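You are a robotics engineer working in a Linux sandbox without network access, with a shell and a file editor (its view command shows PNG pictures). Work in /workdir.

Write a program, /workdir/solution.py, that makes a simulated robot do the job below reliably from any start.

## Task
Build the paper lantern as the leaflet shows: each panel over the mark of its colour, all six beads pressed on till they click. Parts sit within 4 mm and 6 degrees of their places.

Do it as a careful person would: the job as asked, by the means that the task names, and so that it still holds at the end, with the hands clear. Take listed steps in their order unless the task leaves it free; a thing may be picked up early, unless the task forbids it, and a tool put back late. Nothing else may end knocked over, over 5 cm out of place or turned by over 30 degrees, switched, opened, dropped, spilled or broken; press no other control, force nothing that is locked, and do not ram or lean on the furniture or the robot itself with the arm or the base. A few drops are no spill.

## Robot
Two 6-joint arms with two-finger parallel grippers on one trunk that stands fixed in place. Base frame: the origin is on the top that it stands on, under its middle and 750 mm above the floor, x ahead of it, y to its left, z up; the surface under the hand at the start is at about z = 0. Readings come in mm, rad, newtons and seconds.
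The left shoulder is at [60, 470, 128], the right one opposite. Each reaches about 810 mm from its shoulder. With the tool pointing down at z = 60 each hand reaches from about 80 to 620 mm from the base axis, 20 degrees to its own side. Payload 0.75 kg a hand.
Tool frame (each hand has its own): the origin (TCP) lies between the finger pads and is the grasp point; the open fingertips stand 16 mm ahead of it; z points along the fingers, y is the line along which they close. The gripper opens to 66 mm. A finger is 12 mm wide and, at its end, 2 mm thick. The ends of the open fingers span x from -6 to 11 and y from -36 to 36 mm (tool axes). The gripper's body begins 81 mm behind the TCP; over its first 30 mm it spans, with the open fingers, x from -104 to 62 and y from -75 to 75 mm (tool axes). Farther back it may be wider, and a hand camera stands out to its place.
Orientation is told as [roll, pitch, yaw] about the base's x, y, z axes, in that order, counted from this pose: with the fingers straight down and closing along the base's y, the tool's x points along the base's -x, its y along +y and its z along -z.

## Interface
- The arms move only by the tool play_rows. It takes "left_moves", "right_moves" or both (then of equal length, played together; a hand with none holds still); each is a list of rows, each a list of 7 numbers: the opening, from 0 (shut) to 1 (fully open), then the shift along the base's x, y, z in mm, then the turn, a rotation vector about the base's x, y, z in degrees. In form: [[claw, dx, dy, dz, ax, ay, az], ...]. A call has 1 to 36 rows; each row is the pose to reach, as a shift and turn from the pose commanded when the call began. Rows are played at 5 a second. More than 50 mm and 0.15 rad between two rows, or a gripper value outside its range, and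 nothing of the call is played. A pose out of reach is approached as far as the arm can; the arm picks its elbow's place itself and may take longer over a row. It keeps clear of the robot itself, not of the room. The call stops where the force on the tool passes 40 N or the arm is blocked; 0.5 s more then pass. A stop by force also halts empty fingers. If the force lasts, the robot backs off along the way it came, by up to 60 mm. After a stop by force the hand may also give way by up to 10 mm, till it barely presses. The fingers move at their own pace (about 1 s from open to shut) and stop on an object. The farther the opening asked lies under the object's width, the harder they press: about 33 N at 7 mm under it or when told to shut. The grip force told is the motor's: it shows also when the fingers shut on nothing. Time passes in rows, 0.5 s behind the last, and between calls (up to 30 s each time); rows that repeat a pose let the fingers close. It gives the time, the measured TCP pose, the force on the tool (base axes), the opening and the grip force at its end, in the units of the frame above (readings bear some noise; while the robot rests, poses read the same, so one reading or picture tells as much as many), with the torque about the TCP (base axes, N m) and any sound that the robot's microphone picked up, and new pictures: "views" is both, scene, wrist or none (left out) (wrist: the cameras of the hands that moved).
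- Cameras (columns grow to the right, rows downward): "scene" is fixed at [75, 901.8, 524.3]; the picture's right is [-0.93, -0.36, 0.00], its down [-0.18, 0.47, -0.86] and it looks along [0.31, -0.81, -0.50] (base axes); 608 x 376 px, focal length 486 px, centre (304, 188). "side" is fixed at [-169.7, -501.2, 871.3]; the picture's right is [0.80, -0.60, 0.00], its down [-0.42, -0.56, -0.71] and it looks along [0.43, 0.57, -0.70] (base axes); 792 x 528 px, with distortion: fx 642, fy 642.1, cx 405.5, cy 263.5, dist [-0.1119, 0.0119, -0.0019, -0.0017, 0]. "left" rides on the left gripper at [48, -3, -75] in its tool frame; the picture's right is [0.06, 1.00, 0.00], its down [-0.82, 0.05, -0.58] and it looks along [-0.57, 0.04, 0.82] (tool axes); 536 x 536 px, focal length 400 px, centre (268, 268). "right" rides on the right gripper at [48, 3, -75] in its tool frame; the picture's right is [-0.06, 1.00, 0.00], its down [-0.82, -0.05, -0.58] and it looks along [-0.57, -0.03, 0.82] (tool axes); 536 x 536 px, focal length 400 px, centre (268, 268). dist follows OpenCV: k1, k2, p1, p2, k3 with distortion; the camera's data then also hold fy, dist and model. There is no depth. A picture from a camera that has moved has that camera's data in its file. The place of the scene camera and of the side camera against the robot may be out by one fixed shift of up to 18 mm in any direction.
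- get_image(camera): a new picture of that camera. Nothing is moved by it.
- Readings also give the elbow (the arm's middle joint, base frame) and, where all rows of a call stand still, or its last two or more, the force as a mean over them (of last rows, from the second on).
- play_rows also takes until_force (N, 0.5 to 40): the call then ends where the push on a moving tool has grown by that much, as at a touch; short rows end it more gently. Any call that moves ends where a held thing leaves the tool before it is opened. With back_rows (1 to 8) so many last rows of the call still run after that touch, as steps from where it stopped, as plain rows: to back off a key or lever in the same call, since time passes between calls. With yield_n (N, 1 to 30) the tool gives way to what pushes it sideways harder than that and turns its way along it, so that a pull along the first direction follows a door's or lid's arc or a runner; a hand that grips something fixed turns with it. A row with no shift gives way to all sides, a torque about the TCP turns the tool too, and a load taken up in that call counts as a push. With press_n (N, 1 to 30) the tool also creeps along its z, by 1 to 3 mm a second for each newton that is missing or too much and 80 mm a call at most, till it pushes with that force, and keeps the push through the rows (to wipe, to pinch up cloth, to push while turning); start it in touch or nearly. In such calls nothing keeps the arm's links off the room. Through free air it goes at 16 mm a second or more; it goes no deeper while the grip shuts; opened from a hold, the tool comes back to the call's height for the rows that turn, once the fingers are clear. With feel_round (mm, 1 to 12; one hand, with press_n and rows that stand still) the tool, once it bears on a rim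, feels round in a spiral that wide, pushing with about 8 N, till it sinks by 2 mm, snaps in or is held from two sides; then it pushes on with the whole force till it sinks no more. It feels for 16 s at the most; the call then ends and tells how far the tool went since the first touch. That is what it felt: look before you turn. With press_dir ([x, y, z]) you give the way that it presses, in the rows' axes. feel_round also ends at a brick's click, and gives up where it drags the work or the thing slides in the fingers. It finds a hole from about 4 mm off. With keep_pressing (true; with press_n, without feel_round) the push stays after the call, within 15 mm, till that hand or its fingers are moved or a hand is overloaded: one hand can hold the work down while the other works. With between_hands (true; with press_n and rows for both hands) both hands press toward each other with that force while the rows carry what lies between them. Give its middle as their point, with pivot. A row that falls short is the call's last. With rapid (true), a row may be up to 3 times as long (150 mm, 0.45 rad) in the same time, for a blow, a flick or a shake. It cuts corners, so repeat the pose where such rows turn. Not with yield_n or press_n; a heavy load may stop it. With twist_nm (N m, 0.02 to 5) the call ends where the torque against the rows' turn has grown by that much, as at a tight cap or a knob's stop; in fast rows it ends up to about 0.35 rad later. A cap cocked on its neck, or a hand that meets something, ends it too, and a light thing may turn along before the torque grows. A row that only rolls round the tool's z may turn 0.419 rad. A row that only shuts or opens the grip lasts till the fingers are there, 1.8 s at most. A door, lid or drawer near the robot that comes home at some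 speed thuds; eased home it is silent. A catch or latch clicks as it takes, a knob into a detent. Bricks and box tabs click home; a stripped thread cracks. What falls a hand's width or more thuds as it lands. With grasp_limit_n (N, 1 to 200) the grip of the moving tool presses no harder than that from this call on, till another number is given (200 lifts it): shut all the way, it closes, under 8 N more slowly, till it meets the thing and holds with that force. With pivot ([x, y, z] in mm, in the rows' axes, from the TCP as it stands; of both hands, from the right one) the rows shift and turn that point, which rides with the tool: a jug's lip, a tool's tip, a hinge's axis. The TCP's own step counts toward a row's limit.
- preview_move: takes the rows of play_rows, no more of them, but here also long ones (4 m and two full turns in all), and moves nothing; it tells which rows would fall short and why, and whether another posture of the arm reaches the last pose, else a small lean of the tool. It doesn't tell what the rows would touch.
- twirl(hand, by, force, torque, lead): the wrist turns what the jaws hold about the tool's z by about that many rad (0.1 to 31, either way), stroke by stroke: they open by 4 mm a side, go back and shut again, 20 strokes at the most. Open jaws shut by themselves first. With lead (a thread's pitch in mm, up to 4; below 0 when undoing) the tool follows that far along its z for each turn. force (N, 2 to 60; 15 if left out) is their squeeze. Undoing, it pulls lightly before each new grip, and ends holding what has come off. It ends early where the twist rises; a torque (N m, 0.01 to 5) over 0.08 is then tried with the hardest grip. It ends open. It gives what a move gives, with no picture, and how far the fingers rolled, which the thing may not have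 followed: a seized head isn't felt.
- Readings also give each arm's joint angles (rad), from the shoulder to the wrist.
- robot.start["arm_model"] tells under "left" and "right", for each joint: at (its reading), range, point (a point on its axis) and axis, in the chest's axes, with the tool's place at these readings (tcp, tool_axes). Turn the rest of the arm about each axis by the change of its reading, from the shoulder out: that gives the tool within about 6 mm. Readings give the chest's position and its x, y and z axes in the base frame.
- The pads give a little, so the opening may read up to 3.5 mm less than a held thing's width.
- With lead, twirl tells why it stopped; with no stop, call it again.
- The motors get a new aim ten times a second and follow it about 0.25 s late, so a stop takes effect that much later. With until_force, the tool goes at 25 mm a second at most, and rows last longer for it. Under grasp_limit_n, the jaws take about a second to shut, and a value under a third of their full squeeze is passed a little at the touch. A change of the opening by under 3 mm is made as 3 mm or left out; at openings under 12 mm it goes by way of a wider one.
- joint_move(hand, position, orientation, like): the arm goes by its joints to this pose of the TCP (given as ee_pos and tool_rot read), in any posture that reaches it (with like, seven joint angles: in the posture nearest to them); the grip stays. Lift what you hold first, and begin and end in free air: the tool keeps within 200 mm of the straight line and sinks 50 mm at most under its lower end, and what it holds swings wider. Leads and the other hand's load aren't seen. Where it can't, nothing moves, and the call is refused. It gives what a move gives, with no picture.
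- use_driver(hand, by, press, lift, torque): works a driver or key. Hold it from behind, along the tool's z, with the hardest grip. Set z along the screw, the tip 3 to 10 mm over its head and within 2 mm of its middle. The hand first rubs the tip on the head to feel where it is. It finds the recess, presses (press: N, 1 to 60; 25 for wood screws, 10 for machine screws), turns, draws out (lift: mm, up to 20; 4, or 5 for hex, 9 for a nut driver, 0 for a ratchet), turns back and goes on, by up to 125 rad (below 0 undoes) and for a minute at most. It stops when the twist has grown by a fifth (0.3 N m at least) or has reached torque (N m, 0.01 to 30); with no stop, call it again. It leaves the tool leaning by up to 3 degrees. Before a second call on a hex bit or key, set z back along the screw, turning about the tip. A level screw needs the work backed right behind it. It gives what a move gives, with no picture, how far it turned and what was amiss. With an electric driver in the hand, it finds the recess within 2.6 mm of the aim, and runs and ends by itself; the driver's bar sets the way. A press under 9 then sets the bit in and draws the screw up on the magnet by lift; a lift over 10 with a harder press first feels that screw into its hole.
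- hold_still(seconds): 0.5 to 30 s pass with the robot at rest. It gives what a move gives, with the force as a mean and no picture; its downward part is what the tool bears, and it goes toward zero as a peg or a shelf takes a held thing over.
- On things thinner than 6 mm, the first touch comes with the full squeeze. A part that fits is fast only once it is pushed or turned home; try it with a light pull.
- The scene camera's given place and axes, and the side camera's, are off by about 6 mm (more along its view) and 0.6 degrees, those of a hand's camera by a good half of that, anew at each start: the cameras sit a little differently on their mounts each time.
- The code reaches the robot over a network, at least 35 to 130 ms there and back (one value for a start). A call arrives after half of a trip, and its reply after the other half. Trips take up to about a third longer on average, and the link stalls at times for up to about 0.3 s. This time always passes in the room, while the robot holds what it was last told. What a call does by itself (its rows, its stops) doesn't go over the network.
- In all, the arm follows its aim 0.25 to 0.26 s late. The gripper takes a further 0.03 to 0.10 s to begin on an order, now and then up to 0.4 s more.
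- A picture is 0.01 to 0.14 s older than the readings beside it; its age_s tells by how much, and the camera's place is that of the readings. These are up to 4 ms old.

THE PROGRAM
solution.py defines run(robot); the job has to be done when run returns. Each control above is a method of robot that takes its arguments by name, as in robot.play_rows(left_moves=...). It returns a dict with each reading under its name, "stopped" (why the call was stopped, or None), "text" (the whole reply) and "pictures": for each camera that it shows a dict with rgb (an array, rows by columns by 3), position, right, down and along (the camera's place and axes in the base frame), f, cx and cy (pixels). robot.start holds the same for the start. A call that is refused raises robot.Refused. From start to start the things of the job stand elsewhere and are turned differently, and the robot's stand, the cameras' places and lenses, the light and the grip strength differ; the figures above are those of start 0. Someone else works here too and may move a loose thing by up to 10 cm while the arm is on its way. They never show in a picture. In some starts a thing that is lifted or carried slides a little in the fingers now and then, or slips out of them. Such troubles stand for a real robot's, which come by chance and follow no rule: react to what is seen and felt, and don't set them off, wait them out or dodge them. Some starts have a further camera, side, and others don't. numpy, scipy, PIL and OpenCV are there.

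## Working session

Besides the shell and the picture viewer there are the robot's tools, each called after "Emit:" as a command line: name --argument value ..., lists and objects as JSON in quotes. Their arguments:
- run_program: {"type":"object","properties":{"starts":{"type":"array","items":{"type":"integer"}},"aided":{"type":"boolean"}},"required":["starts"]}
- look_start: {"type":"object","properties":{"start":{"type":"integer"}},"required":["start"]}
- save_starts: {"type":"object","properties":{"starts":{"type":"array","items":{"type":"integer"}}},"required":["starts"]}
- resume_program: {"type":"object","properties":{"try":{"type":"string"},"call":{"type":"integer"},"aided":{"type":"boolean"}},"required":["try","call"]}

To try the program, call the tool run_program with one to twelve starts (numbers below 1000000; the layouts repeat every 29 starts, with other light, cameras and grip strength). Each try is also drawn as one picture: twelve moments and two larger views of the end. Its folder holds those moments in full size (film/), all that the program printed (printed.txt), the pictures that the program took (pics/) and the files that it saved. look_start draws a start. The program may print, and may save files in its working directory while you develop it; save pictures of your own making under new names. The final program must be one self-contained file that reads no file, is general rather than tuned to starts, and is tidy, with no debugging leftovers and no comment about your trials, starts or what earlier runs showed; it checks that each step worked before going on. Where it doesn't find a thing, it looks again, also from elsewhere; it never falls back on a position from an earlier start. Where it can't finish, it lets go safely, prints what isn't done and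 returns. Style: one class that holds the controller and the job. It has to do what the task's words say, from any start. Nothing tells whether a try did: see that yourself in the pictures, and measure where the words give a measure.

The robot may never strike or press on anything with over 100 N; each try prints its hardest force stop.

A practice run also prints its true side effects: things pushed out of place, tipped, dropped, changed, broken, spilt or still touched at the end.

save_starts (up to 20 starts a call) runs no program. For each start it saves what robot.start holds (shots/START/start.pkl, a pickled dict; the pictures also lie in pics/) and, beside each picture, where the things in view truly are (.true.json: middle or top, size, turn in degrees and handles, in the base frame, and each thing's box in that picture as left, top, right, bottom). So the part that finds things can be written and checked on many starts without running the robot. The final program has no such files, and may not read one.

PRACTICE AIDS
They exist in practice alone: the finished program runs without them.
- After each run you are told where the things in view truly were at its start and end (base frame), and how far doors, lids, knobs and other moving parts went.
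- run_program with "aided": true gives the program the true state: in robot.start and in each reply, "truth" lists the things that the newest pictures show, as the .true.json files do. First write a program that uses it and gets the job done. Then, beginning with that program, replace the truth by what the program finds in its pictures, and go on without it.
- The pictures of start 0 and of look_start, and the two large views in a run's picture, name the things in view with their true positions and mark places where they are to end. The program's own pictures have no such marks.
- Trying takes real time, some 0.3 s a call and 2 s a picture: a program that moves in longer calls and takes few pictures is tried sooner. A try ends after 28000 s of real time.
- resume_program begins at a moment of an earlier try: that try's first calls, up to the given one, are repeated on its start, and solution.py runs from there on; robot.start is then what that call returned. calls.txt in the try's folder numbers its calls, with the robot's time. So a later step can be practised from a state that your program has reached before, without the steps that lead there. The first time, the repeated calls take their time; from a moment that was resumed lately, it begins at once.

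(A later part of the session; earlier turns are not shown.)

View /workdir/v/a.png

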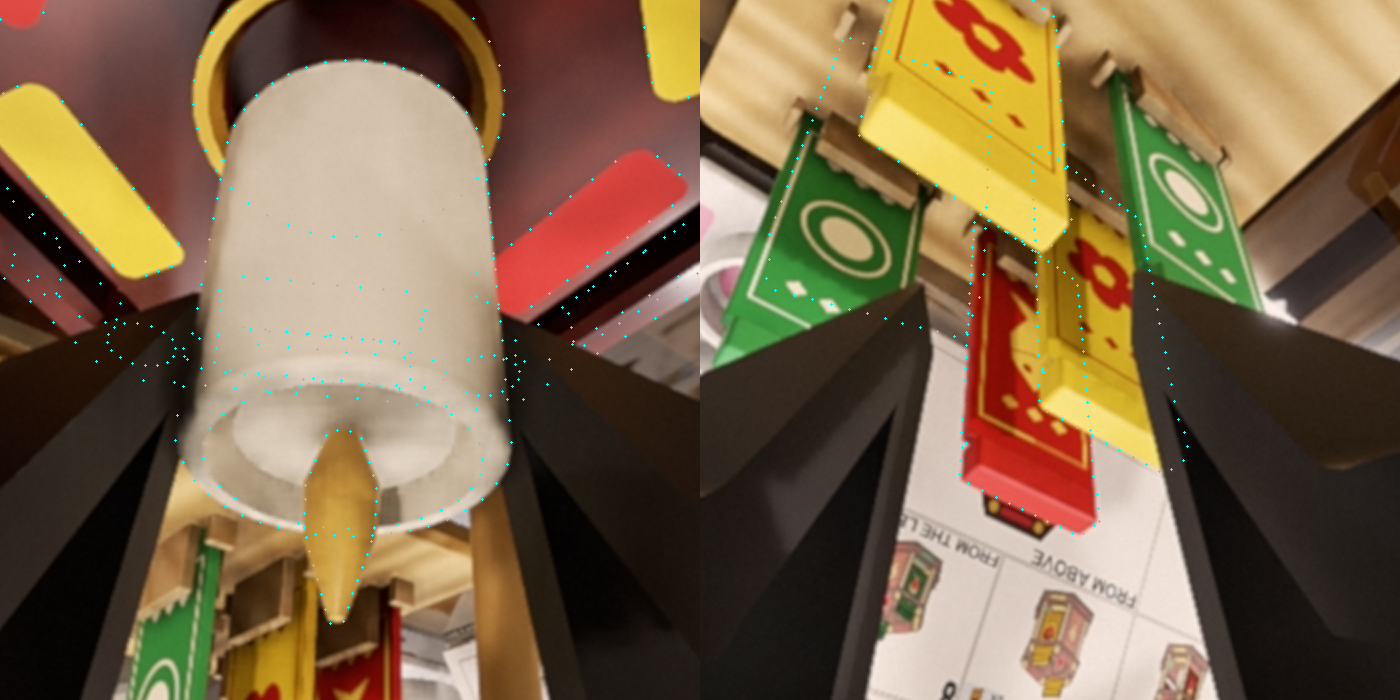

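```bash
cd /workdir; wc -l src/*.py; cat src/a_head.py; cat ed.py; cat devrun.py
```

```text
  239 src/a_head.py
  408 src/b_vision.py
  501 src/c_control.py
  117 src/d_find.py
  247 src/e_hand.py
  242 src/f_job.py
    4 src/z_tail.py
 1758 total
"""Builds the paper lantern: posts, candle, roof, beads, then the red, yellow and green panels."""
import functools
import itertools
from types import SimpleNamespace as Record

import cv2
import numpy as np
from scipy.sparse.csgraph import dijkstra
from scipy.spatial import ConvexHull
from scipy.spatial.distance import cdist
from scipy.spatial.transform import Rotation

JOINTS = [0, 1, 3, 4, 5, 6]
UP = np.array([0.0, 0.0, 1.0])
OPENING = 66.0
BAND = np.array([4.0, 10.0, 8.0, 3.5, 3.5, 4.0]) / 1000    # half the dead band of each joint, rad
REACH = np.array([400.0, 450.0, 400.0, 200.0, 250.0, 120.0])    # about how far each joint swings the hand, mm / rad
STIFFNESS = np.array([43.0, 265.0, 227.0, 10.4, 37.0, 10.4]) * 1000    # of each joint, N mm / rad
FINGER = np.array([(7.5, -0.5, 17), (7.5, 3.5, 17), (-7, -0.5, 17), (19, 22, -30), (17, 70, -45),
                   (-15, 70, -55), (-33, 4, -55)])    # what hides the hand camera's view
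AREAS = {"left": (250, 900), "middle": (20, 250), "right": (-900, 20)}    # strips of the table, by y

# The kit, in mm. A part's frame has its origin under its middle; a hexagon has a corner on x.
BASE_TOP = 32.0
POST_CIRCLE = 82.0
SLOT_APOTHEM = 71.0
ROOF_THICK = 8.0
BOARD_TOP = 8.0
HOLE_FLOOR = 8.0
POST_SHOULDER = 143.5

# For each kind: its width in the grip, the fingers' gap around it, the height of its middle, the height
# over its seat at which the seat takes it, and the height up to which the way down is narrow.
KINDS = {"post": Record(width=12.0, spread=34.0, middle=82.0, engage=24.0, above=44.0),
         "candle": Record(width=37.8, spread=54.0, middle=24.0, engage=8.0, above=90.0),
         "roof": Record(width=26.0, spread=48.0, middle=8.0, engage=20.5, above=45.0),
         "bead": Record(width=17.8, spread=27.0, middle=9.0, engage=12.5, above=40.0),
         "panel": Record(width=12.0, spread=26.0, middle=76.0, engage=138.0, above=0.0)}
ALL_ROUND = np.radians(np.arange(0, 360, 15))

# Colour weights that are higher inside a feature than around it.
TINT = {"red": (1.0, -0.6, -0.4), "yellow": (0.3, 0.7, -0.8), "green": (-0.6, 1.0, -0.2),
        "gold": (0.55, 0.1, -1.0), "dark": (-0.4, -0.3, -0.3), "any": (0.0, 0.0, 0.0)}


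# ---------------------------------------------------------------- geometry

def pose(rot=None, pos=(0, 0, 0)):
    out = np.eye(4)
    out[:3, 3] = pos
    if rot is not None:
        out[:3, :3] = rot
    return out


def rotation(vector):
    return cv2.Rodrigues(np.asarray(vector, float))[0]


def rotvec(rot):
    return Rotation.from_matrix(rot[:3, :3]).as_rotvec()


def yawed(angle, pos=(0, 0, 0)):
    return pose(rotation(UP * angle), pos)


def yaw_of(frame):
    return np.arctan2(frame[1, 0], frame[0, 0])


def inverse(frame):
    return pose(frame[:3, :3].T, -frame[:3, :3].T @ frame[:3, 3])


def apply(frame, points):
    return np.asarray(points, float) @ frame[:3, :3].T + frame[:3, 3]


def shifted(frame, shift):
    return pose(frame[:3, :3], frame[:3, 3] + shift)


def raised(frame, height):
    return shifted(frame, UP * height)


def backed(frame, distance):
    """The tool's pose drawn back along its fingers."""
    return shifted(frame, -distance * frame[:3, 2])


def nudged(frame, step):
    """The frame turned about its own origin by step[:3] and shifted by step[3:]."""
    return pose(rotation(step[:3]) @ frame[:3, :3], frame[:3, 3] + step[3:])


def gap(start, end):
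    """The step that nudges start into end."""
    return np.r_[rotvec(end[:3, :3] @ start[:3, :3].T), end[:3, 3] - start[:3, 3]]


def apart(first, second):
    return np.linalg.norm(first[:3, 3] - second[:3, 3])


def unit(vectors):
    return vectors / np.maximum(np.linalg.norm(vectors, axis=-1, keepdims=True), 1e-9)


def wrap(angle, period=2 * np.pi):
    return (angle + period / 2) % period - period / 2


def level(angle):
    return np.array([np.cos(angle), np.sin(angle), 0.0])


def tool_pose(pos, heading, lean=0.0, roll=0.0):
    """Fingers down, then leaning out along the heading; at roll 0 the camera is behind them."""
    rot = rotation(UP * heading) @ rotation([0, -lean, 0]) @ np.diag([-1.0, 1.0, -1.0])
    return pose(rot @ rotation(UP * roll), pos)


def pointing(axis, pos):
    """The frame at pos with its z along the axis and its y level."""
    return yawed(np.arctan2(axis[1], axis[0]), pos) @ pose(rotation((0, np.arccos(np.clip(axis[2], -1, 1)), 0)))


def all_round(frame):
    """The frame turned to all sides about the z axis that it is given in."""
    return [yawed(turn) @ frame for turn in ALL_ROUND]


def tilt_of(frame):
    return np.degrees(np.arccos(np.clip(frame[2, 2], -1, 1)))


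def lever(point, origin):
    """Maps a (turn, shift) step about origin to the same step about point."""
    out = np.eye(6)
    out[3:, :3] = np.cross(np.eye(3), point - origin).T
    return out


# ---------------------------------------------------------------- shapes
# A shape is a list of convex pieces, each a cloud of points in the part's frame.

def turned(*profile):
    """A solid of revolution with these (radius, height) corners."""
    spokes = np.array([level(a) for a in np.arange(48) * np.pi / 24])
    return np.vstack([radius * spokes + height * UP for radius, height in profile])


def block(half_x, half_y, low, high):
    return np.array(list(itertools.product((-half_x, half_x), (-half_y, half_y), (low, high))), float)


def hexagon(apothem, low, high):
    return np.array([apothem / np.cos(np.pi / 6) * level(k * np.pi / 3) + z * UP
                     for k in range(6) for z in (low, high)])


SHAPES = {
    "base": [hexagon(85, 0, BASE_TOP), turned((24.2, BASE_TOP), (24.2, 40))],
    "post": [turned((4.2, 0), (6, 2), (6, 143.5)), turned((3, 143.5), (3, 160), (1.2, 164))],
    "cup": [turned((11, 0), (11, 20))],
    "candle": [turned((18, 0), (19, 0.9), (19.1, 48.1), (18.2, 49.6)),
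               turned((2.1, 46), (4, 52.4), (3.8, 57.8), (0.7, 68))],
    "roof": [hexagon(84.8, 0, ROOF_THICK), turned((13, 20), (13, 39), (8, 44))],
    "bead": [turned((7.5, 0), (8.6, 2.4), (8.9, 6), (8.9, 9), (8.7, 12.2), (7.5, 15.2), (5.5, 17.2), (3, 18.5),
                    (0.5, 19))],
    "panel": [block(2.5, 30.5, 0, 138), block(6, 28, 138, 152)],
    "rack": [block(9, 36, 0, 25)],
    "board": [block(155, 110, 0, BOARD_TOP)],
    "foot": [turned((105, 0), (105, 12)), turned((68, 12), (68, 90)), turned((55, 90), (55, 190))],
    "pole": [turned((50, -200), (50, 400))]}
LOOSE = (1.0, 1.0, 1.0, 99, 99, 99)


def distance(shape, frame, points):
    """How far each point is from the round or boxed bounds of the shape's pieces."""
    local, nearest = apply(inverse(frame), points), np.inf
    for piece in shape:
        low, high = piece.min(0), piece.max(0)
        outside = np.maximum(local - high, low - local)
        if len(piece) > 8:
            outside[..., 0] = np.linalg.norm(local[..., :2], axis=-1) - high[0]
            outside = outside[..., ::2]
        nearest = np.minimum(nearest, np.linalg.norm(np.maximum(outside, 0), axis=-1)
                             + np.minimum(outside.max(-1), 0))
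    return nearest


@functools.lru_cache
def hand_balls(opening):
    """Balls (x, y, z, radius) in the tool frame that fill the hand."""
    balls = [(52, 0, -80, 15), (30, 0, -82, 12), (-40, 0, -122, 20), (-64, 0, -117, 26), (-83, 0, -110, 26)]
    balls += [(0, 0, z, 31) for z in range(-110, -215, -25)]
    balls += [(x, y, -80, 13) for x in (-6, 6) for y in np.linspace(-64, 64, 9)]
    for z, half_width, thick in ((14.5, 6.5, 3), (10, 8, 5), (4, 10, 7.5), (-4, 13, 11), (-15, 17, 16),
                                 (-28, 22, 21), (-43, 28, 26), (-58, 22, 22)):
        radius = thick / 2
        balls += [(k * (half_width - radius), side * (opening / 2 + radius), z, radius)
                  for k in (-1, 0, 1) for side in (-1, 1)]
    return np.array(balls, float)


def placed_balls(balls, frame):
    return np.c_[apply(frame, balls[:, :3]), balls[:, 3]]


def skin(shape):
    """Small balls all over a shape."""
    points = np.vstack([np.linspace(first, second, int(np.linalg.norm(second - first) / 12) + 2)
                        for piece in shape
                        for first, second in itertools.combinations(piece[::6 if len(piece) > 12 else 1], 2)])
    cells = np.unique(np.floor(points / 13), axis=0, return_index=True)[1]
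    return np.c_[points[cells], np.full(len(cells), 1.0)]


SKINS = {kind: skin(SHAPES[kind]) for kind in ("post", "candle", "roof", "bead", "panel")}
PLANES = {kind: [np.unique(ConvexHull(piece[::4 if len(piece) > 12 else 1]).equations.round(3), axis=0)
                 for piece in shape] for kind, shape in SHAPES.items()}
BOUNDS = {kind: (UP * shape[-1][:, 2].max() / 2,
                 np.linalg.norm(np.vstack(shape) - UP * shape[-1][:, 2].max() / 2, axis=1).max() + 1)
          for kind, shape in SHAPES.items()}


def covered(kind, frame, eye, points):
    """Which points a part hides from an eye."""
    eye, points = apply(inverse(frame), eye), apply(inverse(frame), points)
    rays = points - eye - 2.5 * unit(points - eye)
    hidden = np.zeros(len(points), bool)
    for planes in PLANES[kind]:
        rate = rays @ planes[:, :3].T + 1e-9
        cross = (0.6 - planes[:, 3] - planes[:, :3] @ eye) / rate
        hidden |= np.where(rate < 0, cross, 0).max(1) < np.where(rate > 0, cross, 1).min(1).clip(max=1)
    return hidden
def sub(f,a,b,n=1):
    f='/workdir/'+f; s=open(f).read(); assert s.count(a)>=1,(f,a); open(f,'w').write(s.replace(a,b) if n==0 else s.replace(a,b,n))
def between(f,a,z,b):
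    """replace from a up to (not including) z"""
    f='/workdir/'+f; s=open(f).read(); i=s.index(a); j=s.index(z,i+1); open(f,'w').write(s[:i]+b+s[j:])
A,B,C,D,E,F='src/a_head.py','src/b_vision.py','src/c_control.py','src/d_find.py','src/e_hand.py','src/f_job.py'
"""dev wrapper: logging + checkpoints"""
import sys, pickle, numpy as np, time, traceback, shutil
import lantern
from lantern import *
np.set_printoptions(suppress=True,linewidth=170,precision=2)
class Spy:
    def __init__(s,r): s._r=r; s.start=r.start; s.Refused=r.Refused; s.calls=0; s.truth=r.start.get('truth'); s.events=[]
    def __getattr__(s,n):
        f=getattr(s._r,n)
        def g(**k):
            s.calls+=1; o=f(**k)
            if o.get('truth'): s.truth=o['truth']
            extra=[l for l in o['text'].split('\n') if not l.startswith(('left_','right_','time','chest','taken','pictures')) and 'joints allow' not in l]
            if n!='preview_move' and (o.get('stopped') or extra): s.events.append((s.calls,o.get('stopped'),extra)); s.say('EVT',s.calls,o.get('time'),o.get('stopped'),extra)
            return o
        return g
    def say(s,*a):
        with open('dbg.txt','a') as f: print(*a,file=f)
class Dev(LanternBuilder):
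    def __init__(s,robot,state=None):
        shutil.copy('/workdir/lantern.py','lantern_used.py')
        r=Spy(robot); s.views=[]
        if state is None and robot.start['time']>0:
            import glob,os
            for f in sorted(glob.glob('/workdir/runs/*/*.pkl'),reverse=True):
                if os.path.basename(f) in('views.pkl','log.pkl') or f<'/workdir/runs/014': continue
                d=pickle.load(open(f,'rb'))['reply']
                if abs(d['time']-robot.start['time'])<1.2 and np.allclose(d['left_ee_pos'],robot.start['left_ee_pos'],atol=2.5) and np.allclose(d['right_ee_pos'],robot.start['right_ee_pos'],atol=2.5): state=f[14:]; break
            assert state,'no checkpoint'
        if state is None: super().__init__(r)
        else:
            s.__dict__.update(pickle.load(open('/workdir/runs/'+state,'rb'))); s.robot=r; r.calls=s.calls0; s.views=[]; s.read(robot.start)
            s.random=np.random.default_rng(0); s.heard=s.__dict__.get('heard',''); s.failures=s.__dict__.get('failures',0); s.unclicked=0; s.colours=s.colours and tuple(s.colours)
            for p in s.parts: p.shape=SHAPES[p.kind]
    def note(s,*a): s.robot.say(f"[{s.robot.calls} t{s.reply['time']:.0f} v{len(s.views)}]",*[np.round(x,2) if isinstance(x,(float,np.ndarray,np.floating)) else x for x in a])
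    def look(s,arm):
        v=super().look(arm); w=dict(v); w['arm']=None; w['hand']=arm.name; w['soft']=None; w['free']=np.packbits(v['free']); w['truth']=s.robot.truth; w['call']=s.robot.calls; w['tool']=s.tool(arm); w['opening']=arm.opening; w['parts']=[(p.kind,p.frame) for p in s.parts]; w['held']=[(a.held.kind,s.tool(a)@a.hold) for a in s.arms if a.held]; s.views.append(w); v['n']=len(s.views)-1; return v
    quiet=False
    def fit(s,part,views,frame=None,*a,**k):
        f=super().fit(part,views,frame,*a,**k)
        if part is not None and not s.quiet:
            g=gap(part.frame,f.frame); s.note('  fit',part.kind,len(views),'share %.2f good %.0f'%(f.share,f.good),np.degrees(g[:3]).round(1),g[3:].round(1))
        return f
    def hush(s,name,*a,**k):
        q=s.quiet; s.quiet=True
        try: return getattr(LanternBuilder,name)(s,*a,**k)
        finally: s.quiet=q
    def identify(s,part,*a,**k):
        r=s.hush('identify',part,*a,**k); s.note('identify',part.kind,r,part.frame[:3,3].round(1),'tilt %.0f'%tilt_of(part.frame)); return r
    def sight_base(s,v): r=s.hush('sight_base',v); return r or bool(s.note('NO BASE'))
    def sight_roof(s,v,*a): r=s.hush('sight_roof',v,*a); return r or bool(s.note('NO ROOF'))
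    def settle(s,arm,*a,**k):
        c=s.robot.calls; m=super().settle(arm,*a,**k); s.note('  settle %.2f in %d'%(m,s.robot.calls-c)); return m
    def slide(s,arm,target,*a,**k):
        r=super().slide(arm,target,*a,**k)
        if k.get('touching'): s.note('  slide lag',(s.tool(arm)-target)[:3,3].round(1),s.reply[arm.name+'_ft_force'],'open',arm.opening)
        return r
    def glide(s,arm,tools,*a,**k):
        r=super().glide(arm,tools,*a,**k); s.note('  glide',r,(s.tool(arm)-tools[-1])[:3,3].round(1),s.reply[arm.name+'_ft_force'],'open',arm.opening); return r
    def push(s,arm,force,*a): super().push(arm,force,*a); s.note('  push',force,(inverse(s.roof.frame)@arm.held.frame)[:3,3].round(1) if arm.held else s.tool(arm)[:3,3],s.reply[arm.name+'_ft_force'],'open',arm.opening)
    def grip(s,arm,w,**k):
        r=super().grip(arm,w,**k); s.note('  grip',arm.name,w,'->',r,s.reply[arm.name+'_grasp_force']); return r
    def plan(s,arm,part,*a,**k):
        t=time.process_time(); r=super().plan(arm,part,*a,**k); s.note('plan',arm.name,part.kind,part.frame[:3,3].round(),'score %.1f'%r[0],'lean',r[1] is not None and round(180-tilt_of(r[1])),'cpu %.1f'%(time.process_time()-t)); return r
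    def report(s,trouble): s.note('TROUBLE',trouble,where(traceback.format_exc())); print('Trouble',s.robot.calls,trouble); s.mark('t%d'%s.robot.calls)
    def missing(s):
        n=sum(p.seat is not None for p in s.parts)
        if n!=s.__dict__.get('done',-1): s.done=n; s.mark('s%02d'%n); pickle.dump(s.views,open('views.pkl','wb'))
        return super().missing()
    def check_hold(s,arm,views):
        old=arm.hold; super().check_hold(arm,views); d=arm.hold@inverse(old)
        s.note('  hold',arm.held.kind,np.degrees(rotvec(d)).round(1),(apply(d,(0,0,12))-(0,0,12)).round(1),'open',arm.opening)
    def locate(s,part,views,*a,**k):
        f=s.hush('locate',part,views,*a,**k); g=gap(part.frame,f.frame)
        s.note('  locate',sys._getframe(1).f_code.co_name,part.kind,len(views),'share %.2f good %.0f'%(f.share,f.good),np.degrees(g[:3]).round(1),g[3:].round(1)); return f
    def truth(s,name): return [t for t in s.robot.truth or [] if name in t['name']]
    def mark(s,name):
        s.calls0=s.robot.calls; s.note('CHECKPOINT',name)
        pickle.dump({k:v for k,v in s.__dict__.items() if k not in('robot','views')},open(name+'.pkl','wb'))
    def finish(s):
        s.mark('end'); pickle.dump(s.views,open('views.pkl','wb'))
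def where(tb): return ' < '.join(reversed([l.split(' in ')[-1].strip()+':'+l.split('line ')[1].split(',')[0] for l in tb.split('\n') if l.startswith('  File') and 'devrun' not in l]))
def main(robot,f=lambda b:b.build(),state=None):
    b=Dev(robot,state)
    try: f(b)
    except Exception: tb=traceback.format_exc(); print(tb[-120:]); b.note(' < '.join(reversed([l.split(' in ')[-1].strip()+':'+l.split('line ')[1].split(',')[0] for l in tb.split('\n') if l.startswith('  File')])),tb.split('\n')[-2])
    finally: b.finish()
```

```bash
cd /workdir; cat src/c_control.py
```

```text
class LanternBuilder:
    """The controller and the job. A RuntimeError says that the step under way has failed."""

    def __init__(self, robot):
        self.robot, self.reply = robot, robot.start
        chest = np.array(robot.start["chest position"], float)
        self.arms = []
        for name in ("left", "right"):
            model = robot.start["arm_model"][name]
            zero = np.array(model["at"])[JOINTS]
            self.arms.append(Record(
                name=name, zero=zero, q=zero, limits=np.array(model["range"])[JOINTS],
                axes=unit(np.array(model["axis"])[JOINTS]), points=np.array(model["point"])[JOINTS] + chest,
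                home=pose(Rotation.from_matrix(np.transpose(model["tool_axes"])).as_matrix(),
                          model["tcp"] + chest),
                # What calibration finds: joint offsets and the stand's and the camera's true places.
                offsets=np.zeros(6), stand=np.eye(4), mount=np.eye(4), lens=None,
                # The command differs from the posture by a sag and by a lead within the dead band.
                command=zero, sag=np.zeros(6), lead=np.zeros(6),
                claw=1.0, opening=OPENING, held=None, hold=None))
        self.left, self.right = self.arms
        self.heard = ""
        self.read(robot.start)
        self.parts = [self.new_part("foot", pose(None, self.shoulder(arm) * (1, 1, 0))) for arm in self.arms]
        self.add_part("pole", pose(None, 200 * UP))
        self.base, self.roof, self.board, self.colours = None, None, None, None
        self.marks, self.sightings, self.calibrated = [], [], False
        self.failures, self.unclicked = 0, 0
        self.random = np.random.default_rng(0)
        self.floors = dict.fromkeys(AREAS, 175.0)

    @staticmethod
    def new_part(kind, frame, colour=None):
        """A part; once it is built in, seat is its pose on the base."""
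        return Record(kind=kind, shape=SHAPES[kind], frame=frame, colour=colour, seat=None, mark=None)

    def add_part(self, kind, frame, colour=None):
        self.parts.append(self.new_part(kind, frame, colour))
        return self.parts[-1]

    def other(self, arm):
        return self.right if arm is self.left else self.left

    def loose(self, kind):
        return [part for part in self.parts if part.kind == kind and part.seat is None]

    def seated(self, kind):
        return [part for part in self.parts if part.kind == kind and part.seat is not None]

    def forget(self, parts):
        self.parts = [part for part in self.parts if not any(part is other for other in parts)]

    # ------------------------------------------------------------ kinematics

    @staticmethod
    def chain(arm, q):
        """The tool's pose as the motors tell it, its Jacobian and the joints' places."""
        rot, shift = np.eye(3), np.zeros(3)
        axes, points = np.zeros((6, 3)), np.zeros((6, 3))
        for k, (axis, point, angle) in enumerate(zip(arm.axes, arm.points, q - arm.zero)):
            axes[k], points[k] = rot @ axis, rot @ point + shift
            rot = rot @ rotation(axis * angle)
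            shift = points[k] - rot @ point
        frame = pose(rot, shift) @ arm.home
        return frame, np.vstack([axes.T, np.cross(axes, frame[:3, 3] - points).T]), points

    def solve(self, arm, target, q):
        """The joint angles near q that read as this pose, or None."""
        for _ in range(25):
            frame, jacobian, _ = self.chain(arm, q)
            error = gap(frame, target) * (200, 200, 200, 1, 1, 1)
            if np.abs(error).max() < 0.01:
                return q
            jacobian[:3] *= 200
            step = np.linalg.solve(jacobian.T @ jacobian + 4 * np.eye(6), jacobian.T @ error)
            q = q + step * min(1.0, 0.5 / np.abs(step).max())
        return None

    def tool(self, arm, q=None):
        """Where the tool truly is."""
        return arm.stand @ self.chain(arm, (arm.q if q is None else q) + arm.offsets)[0]

    def camera(self, arm, q=None):
        return self.tool(arm, q) @ arm.lens @ arm.mount

    @staticmethod
    def shoulder(arm):
        return arm.points[1]

    def bearing(self, arm, pos):
        away = pos[:2] - self.shoulder(arm)[:2]
        return np.arctan2(away[1], away[0])

    def posture(self, arm, target, near=None, spare=1.0):
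        """Joint angles that truly put the tool at the target, with some spare to all limits."""
        wrist = target[:3, 3] - 200 * target[:3, 2]
        if np.linalg.norm(wrist - self.shoulder(arm)) > 602 - 10 * spare:
            return None
        if near is None:
            near = np.array([self.bearing(arm, wrist) * arm.axes[0, 2], 0.0, 1.6, 0.0, 1.5, 0.0])
            near[5] = rotvec(inverse(self.chain(arm, near)[0]) @ target)[2]
            near[5] *= np.sign(arm.axes[5] @ arm.home[:3, 2])
        q = self.solve(arm, inverse(arm.stand) @ target, near + arm.offsets)
        if q is None:
            return None
        q = q - arm.offsets
        q[5] = wrap(q[5])
        room = np.minimum(q - arm.limits[:, 0], arm.limits[:, 1] - q).min()
        return q if min(room, q[4] - 0.25, q[2] - 0.25) > 0.02 + 0.08 * spare else None

    def line(self, arm, target, start=None, step=12.0):
        """Postures along the straight way to the target, or None if it leaves the arm's reach."""
        q = arm.q if start is None else start
        first = self.tool(arm, q)
        way = gap(first, target)
        count = int(max(np.linalg.norm(way[3:]), np.linalg.norm(way[:3]) * 250) / step) + 1
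        path = []
        for k in range(1, count + 1):
            before, q = q, self.posture(arm, nudged(first, way * k / count), q, spare=0.0)
            if q is None or np.abs(q - before).max() > 1.0:
                return None
            path.append(q)
        return path

    def swing(self, arm, start, end, step=34.0):
        """Postures along the straight way in joint space."""
        frames = [self.chain(arm, q)[0] for q in np.linspace(start, end, 6)]
        speeds = np.array([gap(a, b) for a, b in zip(frames, frames[1:])]) * 5
        length = max(np.linalg.norm(speeds[:, 3:], axis=1).max(),
                     np.linalg.norm(speeds[:, :3], axis=1).max() * 320)
        return list(np.linspace(start, end, int(length / step) + 2)[1:])

    # ------------------------------------------------------------ keeping clear

    def balls(self, arm, q, opening=None, loaded=True):
        """Balls that fill the hand, what it holds and the forearm."""
        frame, _, joints = self.chain(arm, q + arm.offsets)
        balls = hand_balls(round(arm.opening if opening is None else opening))
        if loaded and arm.held:
            balls = np.vstack([balls, placed_balls(SKINS[arm.held.kind], arm.hold)])
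        forearm = np.c_[np.linspace(joints[4], joints[2], 8), np.full(8, 30.0)]
        return placed_balls(np.vstack([placed_balls(balls, frame), forearm]), arm.stand)

    def room(self, arm, balls, ignore=()):
        """Each ball's distance from the table, the room, the parts and the other arm."""
        points, (x, y, z) = balls[:, :3], balls[:, :3].T
        free = np.minimum(z, np.maximum(530 - x, 0.7 * (z - 140 - np.maximum(x - 530, 0))))
        free = np.minimum(free, np.maximum(y + 300, z - 120))
        low, high = points.min(0) - 220, points.max(0) + 220
        for part in self.parts:
            near = (low < part.frame[:3, 3]).all() and (part.frame[:3, 3] < high).all()
            if near and not any(part is other for other in (*ignore, self.left.held, self.right.held)):
                free = np.minimum(free, distance(part.shape, part.frame, points))
        other = self.other(arm)
        theirs = self.balls(other, other.q, loaded=not any(other.held is part for part in ignore))
        theirs = theirs[((low + 120 < theirs[:, :3]) & (theirs[:, :3] < high - 120)).all(1)]
        if len(theirs):
            free = np.minimum(free, (cdist(points, theirs[:, :3]) - theirs[:, 3]).min(1))
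        return free - balls[:, 3]

    def headroom(self, balls):
        """Each ball's distance from the space in which unknown things may stand."""
        _, y, z, radius = balls.T
        free = np.min([np.maximum(np.maximum(low - y, y - high), z - self.floors[area])
                       for area, (low, high) in AREAS.items()], 0)
        if self.base:
            free = np.maximum(free, 120 - np.linalg.norm(balls[:, :2] - self.base.frame[:2, 3], axis=1))
        return free - radius

    def clearances(self, arm, q):
        balls = self.balls(arm, q)
        return np.array([self.room(arm, balls).min(), self.headroom(balls).min()])

    def allowed(self, arm, path, opening):
        """Whether the robot lets the arm take these postures; it is asked about those near its foot."""
        shoulder = self.shoulder(arm)
        balls = np.vstack([placed_balls(hand_balls(round(opening)), self.tool(arm, q)) for q in path])
        if (np.linalg.norm(balls[:, :2] - shoulder[:2], axis=1) - balls[:, 3] > 135)[balls[:, 2] < 260].all():
            return True
        path = self.swing(arm, arm.q, path[0], 120.0) + path[1:]
        frames = [self.chain(arm, q + arm.sag)[0] for q in path[::-1][::len(path) // 37 + 1][::-1]]
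        frames = [shifted(frame, -3 * level(self.bearing(arm, frame[:3, 3]))) for frame in frames]
        reply = self.robot.preview_move(**self.rows(arm, frames, opening / OPENING))
        return "fall short" not in reply["text"]

    def vias(self, arm, frames, count):
        """Postures above two poses, and so many more at random around them."""
        steps = [(UP * lift - pull * level(self.bearing(arm, frame[:3, 3])), frame)
                 for frame in frames for lift, pull in itertools.product((40, 100, 170, 240), (0, 80))]
        for k in range(count):
            frame, turn = frames[k % 2], gap(frames[k % 2], frames[1 - k % 2]) * (1, 1, 1, 0, 0, 0)
            shift = self.random.uniform((-120, -120, 10), (120, 120, 280)) * self.random.uniform(0.2, 1)
            steps.append((shift, nudged(frame, turn * max(self.random.uniform(-1, 1), 0))))
        return [q for q in (self.posture(arm, shifted(frame, shift), spare=0.3) for shift, frame in steps)
                if q is not None]

    def route(self, arm, target, least=0.0, effort=4):
        """A clear way to the target, or None. The room that is asked for grows away from its ends."""
        end = self.posture(arm, target)
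        if end is None or self.clearances(arm, end).min() < least:
            return None
        ends = [(self.tool(arm, q), self.clearances(arm, q) - 2) for q in (arm.q, end)]

        def is_clear(q):
            tool = self.tool(arm, q)
            need = np.min([room + np.array([slope, 0.4]) * apart(tool, frame) for frame, room in ends], 0)
            return (self.clearances(arm, q) >= np.minimum(need, margin)).all()

        def is_free(first, second):
            path = self.swing(arm, first, second, 16.0)[:-1]
            return all(map(is_clear, path[2::4] + path[::4] + path[1::2]))

        for count, margin, slope in ((None, 20, 0.25), (0, 20, 0.25), (60, 16, 0.15), (200, 10, 0.05))[:effort]:
            vias = [] if count is None else self.vias(arm, [frame for frame, _ in ends], count)
            nodes = np.array([arm.q, end] + list(filter(is_clear, vias)))
            costs, checked = cdist(nodes * REACH, nodes * REACH) + 40, set()
            for _ in range(300):
                before = dijkstra(costs, indices=1, return_predecessors=True)[1]
                if before[0] < 0:
                    break
                edges = [(0, before[0])]
                while edges[-1][1] != 1:
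                    edges.append((edges[-1][1], before[edges[-1][1]]))
                for edge in (edge for edge in edges if edge not in checked):
                    checked.add(edge)
                    if not is_free(*nodes[list(edge)]):
                        costs[edge] = costs[edge[::-1]] = 0
                        break
                else:
                    path = [q for a, b in edges for q in self.swing(arm, nodes[a], nodes[b]) + [nodes[b]]][:-1]
                    if self.allowed(arm, path, max(arm.claw * OPENING, 20)):
                        return path
                    break
        return None

    # ------------------------------------------------------------ motion

    def listen(self, reply):
        self.heard += "".join(line for line in reply["text"].splitlines() if line.startswith("heard"))
        return reply

    def read(self, reply):
        self.reply = reply
        self.listen(reply)
        for arm in self.arms:
            rot = Rotation.from_euler("xyz", reply[arm.name + "_tool_rot"]).as_matrix()
            frame = pose(rot @ np.diag([-1.0, 1.0, -1.0]), reply[arm.name + "_ee_pos"])
            angles = np.array(reply[arm.name + "_joint angles"])[JOINTS]
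            q = self.solve(arm, frame, angles)
            arm.q, arm.opening = angles if q is None else q, reply[arm.name + "_opening"]
            if arm.held:
                arm.held.frame = self.tool(arm) @ arm.hold

    def rows(self, arm, frames, claw):
        steps = [gap(self.chain(arm, arm.command)[0], frame) for frame in frames]
        return {arm.name + "_moves": [[claw, *step[3:].tolist(), *np.degrees(step[:3]).tolist()] for step in steps]}

    def send(self, arm, commands, **options):
        """Plays joint commands as rows; False if the robot stopped them or fell short of them."""
        for k in range(0, len(commands), 36):
            batch = commands[k:k + 36]
            frames = [self.chain(arm, q)[0] for q in batch]
            self.read(self.robot.play_rows(**self.rows(arm, frames, arm.claw), **options))
            done = not self.reply["stopped"] and "out of reach" not in self.reply["text"]
            arm.command, arm.lead = (batch[-1], arm.lead) if done else (arm.q + arm.sag, np.zeros(6))
            if arm.held and arm.opening < KINDS[arm.held.kind].width - 7:
                raise RuntimeError(f"the {arm.held.kind} has slipped out of the fingers")
            if not done:
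                return False
        return True

    def follow(self, arm, path, touching=False, **options):
        """Takes the arm through these postures, leading each joint by its dead band."""
        before, commands = arm.q, []
        for q in path:
            arm.lead = np.clip(arm.lead + 6 * (q - before), -BAND, BAND)
            commands.append(q + arm.sag + arm.lead)
            before = q
        commands = self.swing(arm, arm.command, commands[0], 42.0) + commands[1:] + commands[-1:]
        done = self.send(arm, commands, **options)
        if done and not touching:
            self.take_up_slack(arm)
        return done

    @staticmethod
    def take_up_slack(arm):
        arm.lead = np.clip(arm.command - arm.q - arm.sag, -BAND, BAND)
        arm.sag = arm.command - arm.q - arm.lead

    def travel(self, arm, path):
        if path is None:
            raise RuntimeError("no clear way")
        self.follow(arm, path)
        if self.reply["stopped"] or apart(self.tool(arm), self.tool(arm, path[-1])) > 25:
            raise RuntimeError(f"stopped on the way ({self.reply['stopped']})")

    def go(self, arm, target):
        self.travel(arm, self.route(arm, target))

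    def slide(self, arm, target, step=12.0, **options):
        """Moves straight to the target."""
        path = self.line(arm, target, step=step)
        if path is None:
            raise RuntimeError("out of reach")
        return self.follow(arm, path, **options)

    def settle(self, arm, target, way, point=(0, 0, 0), within=0.6, tries=7):
        """Comes to the target along the way, again and again till the tool's point is on that line."""
        goal = self.posture(arm, target, arm.q, spare=0.0)
        back = self.posture(arm, shifted(target, -12 * way), arm.q, spare=0.0)
        if goal is None or back is None:
            raise RuntimeError("out of reach")
        back = back - goal
        back = np.where(back < 0, -1, 1) * np.maximum(np.abs(back), 2.5 * BAND)
        command = goal + arm.sag - np.sign(back) * BAND
        for attempt in range(tries):
            self.send(arm, self.swing(arm, arm.command, command + back)
                      + [command + back * share for share in (1, 0.5, 0, 0)])
            error = apply(self.tool(arm), point) - apply(target, point)
            turn = np.linalg.norm(gap(self.tool(arm), target)[:3])
            miss = max(np.linalg.norm(np.cross(error, way)), abs(error @ way) / 3, 50 * turn)
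            if miss < within * (1 + 0.12 * attempt):
                break
            command = command + (0.6 if attempt else 0.9) * np.clip(goal - arm.q, -0.03, 0.03)
        arm.lead = -np.sign(back) * BAND
        arm.sag = arm.command - arm.q - arm.lead
        return miss

    def grip(self, arm, width, **options):
        """Sets the fingers to this width and gives the opening that they came to."""
        arm.claw = float(np.clip(width / OPENING, 0, 1))
        self.send(arm, [arm.command] * 3, **options)
        return arm.opening

    # ------------------------------------------------------------ looking

    def look(self, arm):
        picture = self.listen(self.robot.get_image(camera=arm.name))["pictures"][arm.name]
        axes = np.c_[picture["right"], picture["down"], picture["along"]]
        frame = pose(Rotation.from_matrix(axes).as_matrix(), picture["position"])
        if arm.lens is None:
            arm.lens = inverse(self.chain(arm, arm.q)[0]) @ frame
        q = self.solve(arm, frame @ inverse(arm.lens), arm.q)
        if q is not None:
            arm.q = q
        view = {"arm": arm, "q": arm.q, "cam": self.camera(arm), "f": picture["f"],
                "middle": np.array([picture["cx"], picture["cy"]]) - 0.5,
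                "soft": cv2.GaussianBlur(np.asarray(picture["rgb"], np.float32), (0, 0), 0.7)}
        view["free"] = np.zeros(view["soft"].shape[:2], np.uint8)
        view["free"][3:-3, 3:-3] = 1
        for side in (1, -1):
            finger = apply(self.tool(arm), (FINGER + (0, arm.opening / 2, 0)) * (1, side, 1))
            cv2.fillConvexPoly(view["free"], cv2.convexHull(project(view, finger).astype(np.int32)), 0)
        return view

    @staticmethod
    def viewpoint(arm, target, distance, heading, slant, roll=0.0, rise=0.12):
        """The tool's pose from which the camera sees the target slant rad off the vertical."""
        ray = unit(arm.lens[:3, 2] - rise * arm.lens[:3, 1])
        frame = tool_pose((0, 0, 0), heading, slant - np.arccos(ray[2]))
        frame[:3, :3] = rotation(frame[:3, :3] @ ray * roll) @ frame[:3, :3]
        return shifted(frame, target - apply(frame, arm.lens[:3, 3] + ray * distance))

    def look_at(self, arm, target, distance, turn, slant, roll=0.0, rise=0.12):
        """A view of the target from about there (degrees; turn counts from the arm's bearing), or None."""
        target = np.asarray(target, float)
        heading = self.bearing(arm, target)
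        for further, share, flatter in itertools.product((1, 1.25, 1.6, 0.8), (1, 0.5, 0), (0, 15, -15, 30, 45, -40)):
            path = self.route(arm, self.viewpoint(arm, target, distance * further,
                                                  heading + np.radians(turn * share),
                                                  np.radians(slant + flatter), np.radians(roll), rise), 16.0, 3)
            if path is not None:
                self.travel(arm, path + path[-1:])
                return self.look(arm)
        return None

    def hidden(self, view, points, but=None):
        """Which points the known parts hide in this view."""
        eye, hidden = view["cam"][:3, 3], np.zeros(len(points), bool)
        rays = unit(points - eye)
        for part in self.parts:
            centre, reach = BOUNDS[part.kind]
            near = np.linalg.norm(np.cross(apply(part.frame, centre) - eye, rays), axis=1) < reach
            if part is not but and near.any():
                hidden[near] |= covered(part.kind, part.frame, eye, points[near])
        return hidden

    def see(self, arm, target, *looks):
        """Those of the views that can be had."""
        return [view for view in (self.look_at(arm, target, *look) for look in looks) if view]

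    def fit(self, part, views, frame=None, reaches=(7, 4, 2), slack=(0.02, 0.02, 0.02, 9, 9, 3), model=None,
            about=None):
        """Fits a part's pose to views, leaving out what other parts hide."""
        return fit_pose(views, self.model_of(part) if model is None else model,
                        part.frame if frame is None else frame, reaches, slack,
                        functools.partial(self.hidden, but=part), about)

    def locate(self, part, views, slack, about=None):
        """The best of the fits begun at the part's pose and beside it: level, or in the x-z plane of about."""
        ways = np.eye(3)[:2] if about is None else about[:3, :3].T[::2]
        fits = [self.fit(part, views, shifted(part.frame, shift), (14, 8, 4, 2), slack, about=about)
                for shift in (np.zeros(3), *(4 * ways), *(-4 * ways))]
        return max(fits, key=lambda fit: fit.good * (1 - apart(fit.frame, part.frame) / 100))

    def model_of(self, part):
        if part.kind == "panel":
            return functools.partial(panel_model, part.colour)
        if part.kind == "base":
            return functools.partial(frame_model, self.colours, [post.seat for post in self.seated("post")])
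        return MODELS[part.kind]

    # ------------------------------------------------------------ calibration

    def calibrate(self):
        """Fits joint offsets, stands, camera mounts and the landmarks' poses to all sightings."""
        spread = np.r_[np.radians([0.4, 0.5, 0.5, 3, 3, 0.3]), np.radians([0.3, 0.3, 0.1]), 1, 1, 2,
                       np.radians([0.4, 0.4, 0.4]), 4, 4, 4]
        prior = 1 / np.concatenate([spread, spread] + [mark.slack for mark in self.marks]) ** 2
        for _ in range(4):
            state = [np.r_[arm.offsets, gap(np.eye(4), arm.stand), gap(np.eye(4), arm.mount)]
                     for arm in self.arms]
            normal, pull = np.diag(prior), -prior * np.r_[state[0], state[1], np.zeros(len(prior) - 36)]
            for arm, q, mark, seen, covariance in self.sightings:
                camera = self.camera(arm, q)
                measured = camera @ seen
                spin = np.kron(np.eye(2), camera[:3, :3])
                tool, jacobian, _ = self.chain(arm, q + arm.offsets)
                rows = np.zeros((6, len(prior)))
                first, place = 0 if arm is self.left else 18, measured[:3, 3]
                rows[:, first:first + 18] = np.hstack([lever(place, tool[:3, 3]) @ jacobian,
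                                                       lever(place, np.zeros(3)),
                                                       lever(place, camera[:3, 3]) @ spin])
                rows[:, 36 + 6 * mark:42 + 6 * mark] = -np.eye(6)
                error = gap(measured, self.marks[mark].frame)
                weight = np.linalg.inv(spin @ covariance @ spin.T + np.diag([1e-6] * 3 + [0.12] * 3))
                weight /= 1 + error @ weight @ error / 40
                normal += rows.T @ weight @ rows
                pull += rows.T @ weight @ error
            step = np.linalg.solve(normal, pull)
            for arm, change in zip(self.arms, step[:36].reshape(2, 18)):
                arm.offsets = arm.offsets + change[:6]
                arm.stand = nudged(arm.stand, change[6:12])
                arm.mount = nudged(arm.mount, change[12:])
            for mark, change in zip(self.marks, step[36:].reshape(-1, 6)):
                mark.frame = nudged(mark.frame, change)

    def add_sighting(self, view, part, fit):
        """Calibrates with one more view of a part; a part that has moved is a new landmark."""
        known = sum(sighting[0] is view["arm"] for sighting in self.sightings)
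        moved = np.linalg.norm(gap(part.frame, fit.frame) * (80, 80, 80, 1, 1, 1))
        if part.mark is None or moved > (45 if known < 2 else 15 if known < 5 else 8):
            part.mark = len(self.marks)
            if part is self.base:
                self.marks.append(Record(frame=yawed(yaw_of(fit.frame), fit.frame[:3, 3] * (1, 1, 0)),
                                         slack=(1e-5, 1e-5, 1, 99, 99, 1e-3)))
            else:
                self.marks.append(Record(frame=fit.frame, slack=(0.05, 0.05, 1, 99, 99, 20)))
        spin = np.kron(np.eye(2), view["cam"][:3, :3])
        covariance = spin.T @ np.linalg.inv(fit.information + 1e-6 * np.eye(6)) @ spin
        self.sightings.append((view["arm"], view["q"], part.mark, inverse(view["cam"]) @ fit.frame, covariance))
        self.calibrate()
        part.frame = self.marks[part.mark].frame
        self.move_lantern(self.base.frame)

    def move_lantern(self, frame):
        self.base.frame = frame
        for part in self.parts:
            if part.seat is not None:
                part.frame = frame @ part.seat

    def sight_base(self, view):
        """Whether this view shows the base; if so, it is added to the sightings."""
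        guesses = [(self.base.frame, self.colours)] if self.base else []
        for frame, colours in itertools.chain(guesses, find_base(view)):
            frame = self.fit(self.base, [view], frame, (10, 6, 4), LOOSE, base_marks(colours)).frame
            fit = self.fit(self.base, [view], frame, (3, 2), LOOSE, base_model(colours))
            if fit.share > 0.36 and fit.good > 100:
                if not self.base:
                    self.base, self.colours = self.add_part("base", fit.frame), colours
                fit.frame = min((fit.frame @ yawed(k * np.pi / 3) for k in range(6) if colours[k] == self.colours[0]),
                                key=lambda turn: abs(gap(turn, self.base.frame)[2]))
                self.add_sighting(view, self.base, fit)
                return True
        return False

    def sight_roof(self, view, middle):
        """Whether this view shows the loose roof; if so, it is added to the sightings."""
        for search in (False, True) if self.roof else (True,):
            for frame in find_roof(view, middle, (120, 160)) if search else [self.roof.frame]:
                frame = self.fit(self.roof, [view], frame, (10, 6, 4), LOOSE, roof_model()[96:]).frame
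                fit = self.fit(self.roof, [view], frame, (3, 2), LOOSE, roof_model())
                if fit.share > 0.36 and fit.good > 100:
                    self.roof = self.roof or self.add_part("roof", fit.frame)
                    fit.frame = min((fit.frame @ yawed(k * np.pi / 3) for k in range(6)),
                                    key=lambda turn: abs(gap(turn, self.roof.frame)[2]))
                    self.add_sighting(view, self.roof, fit)
                    return True
        return False
```

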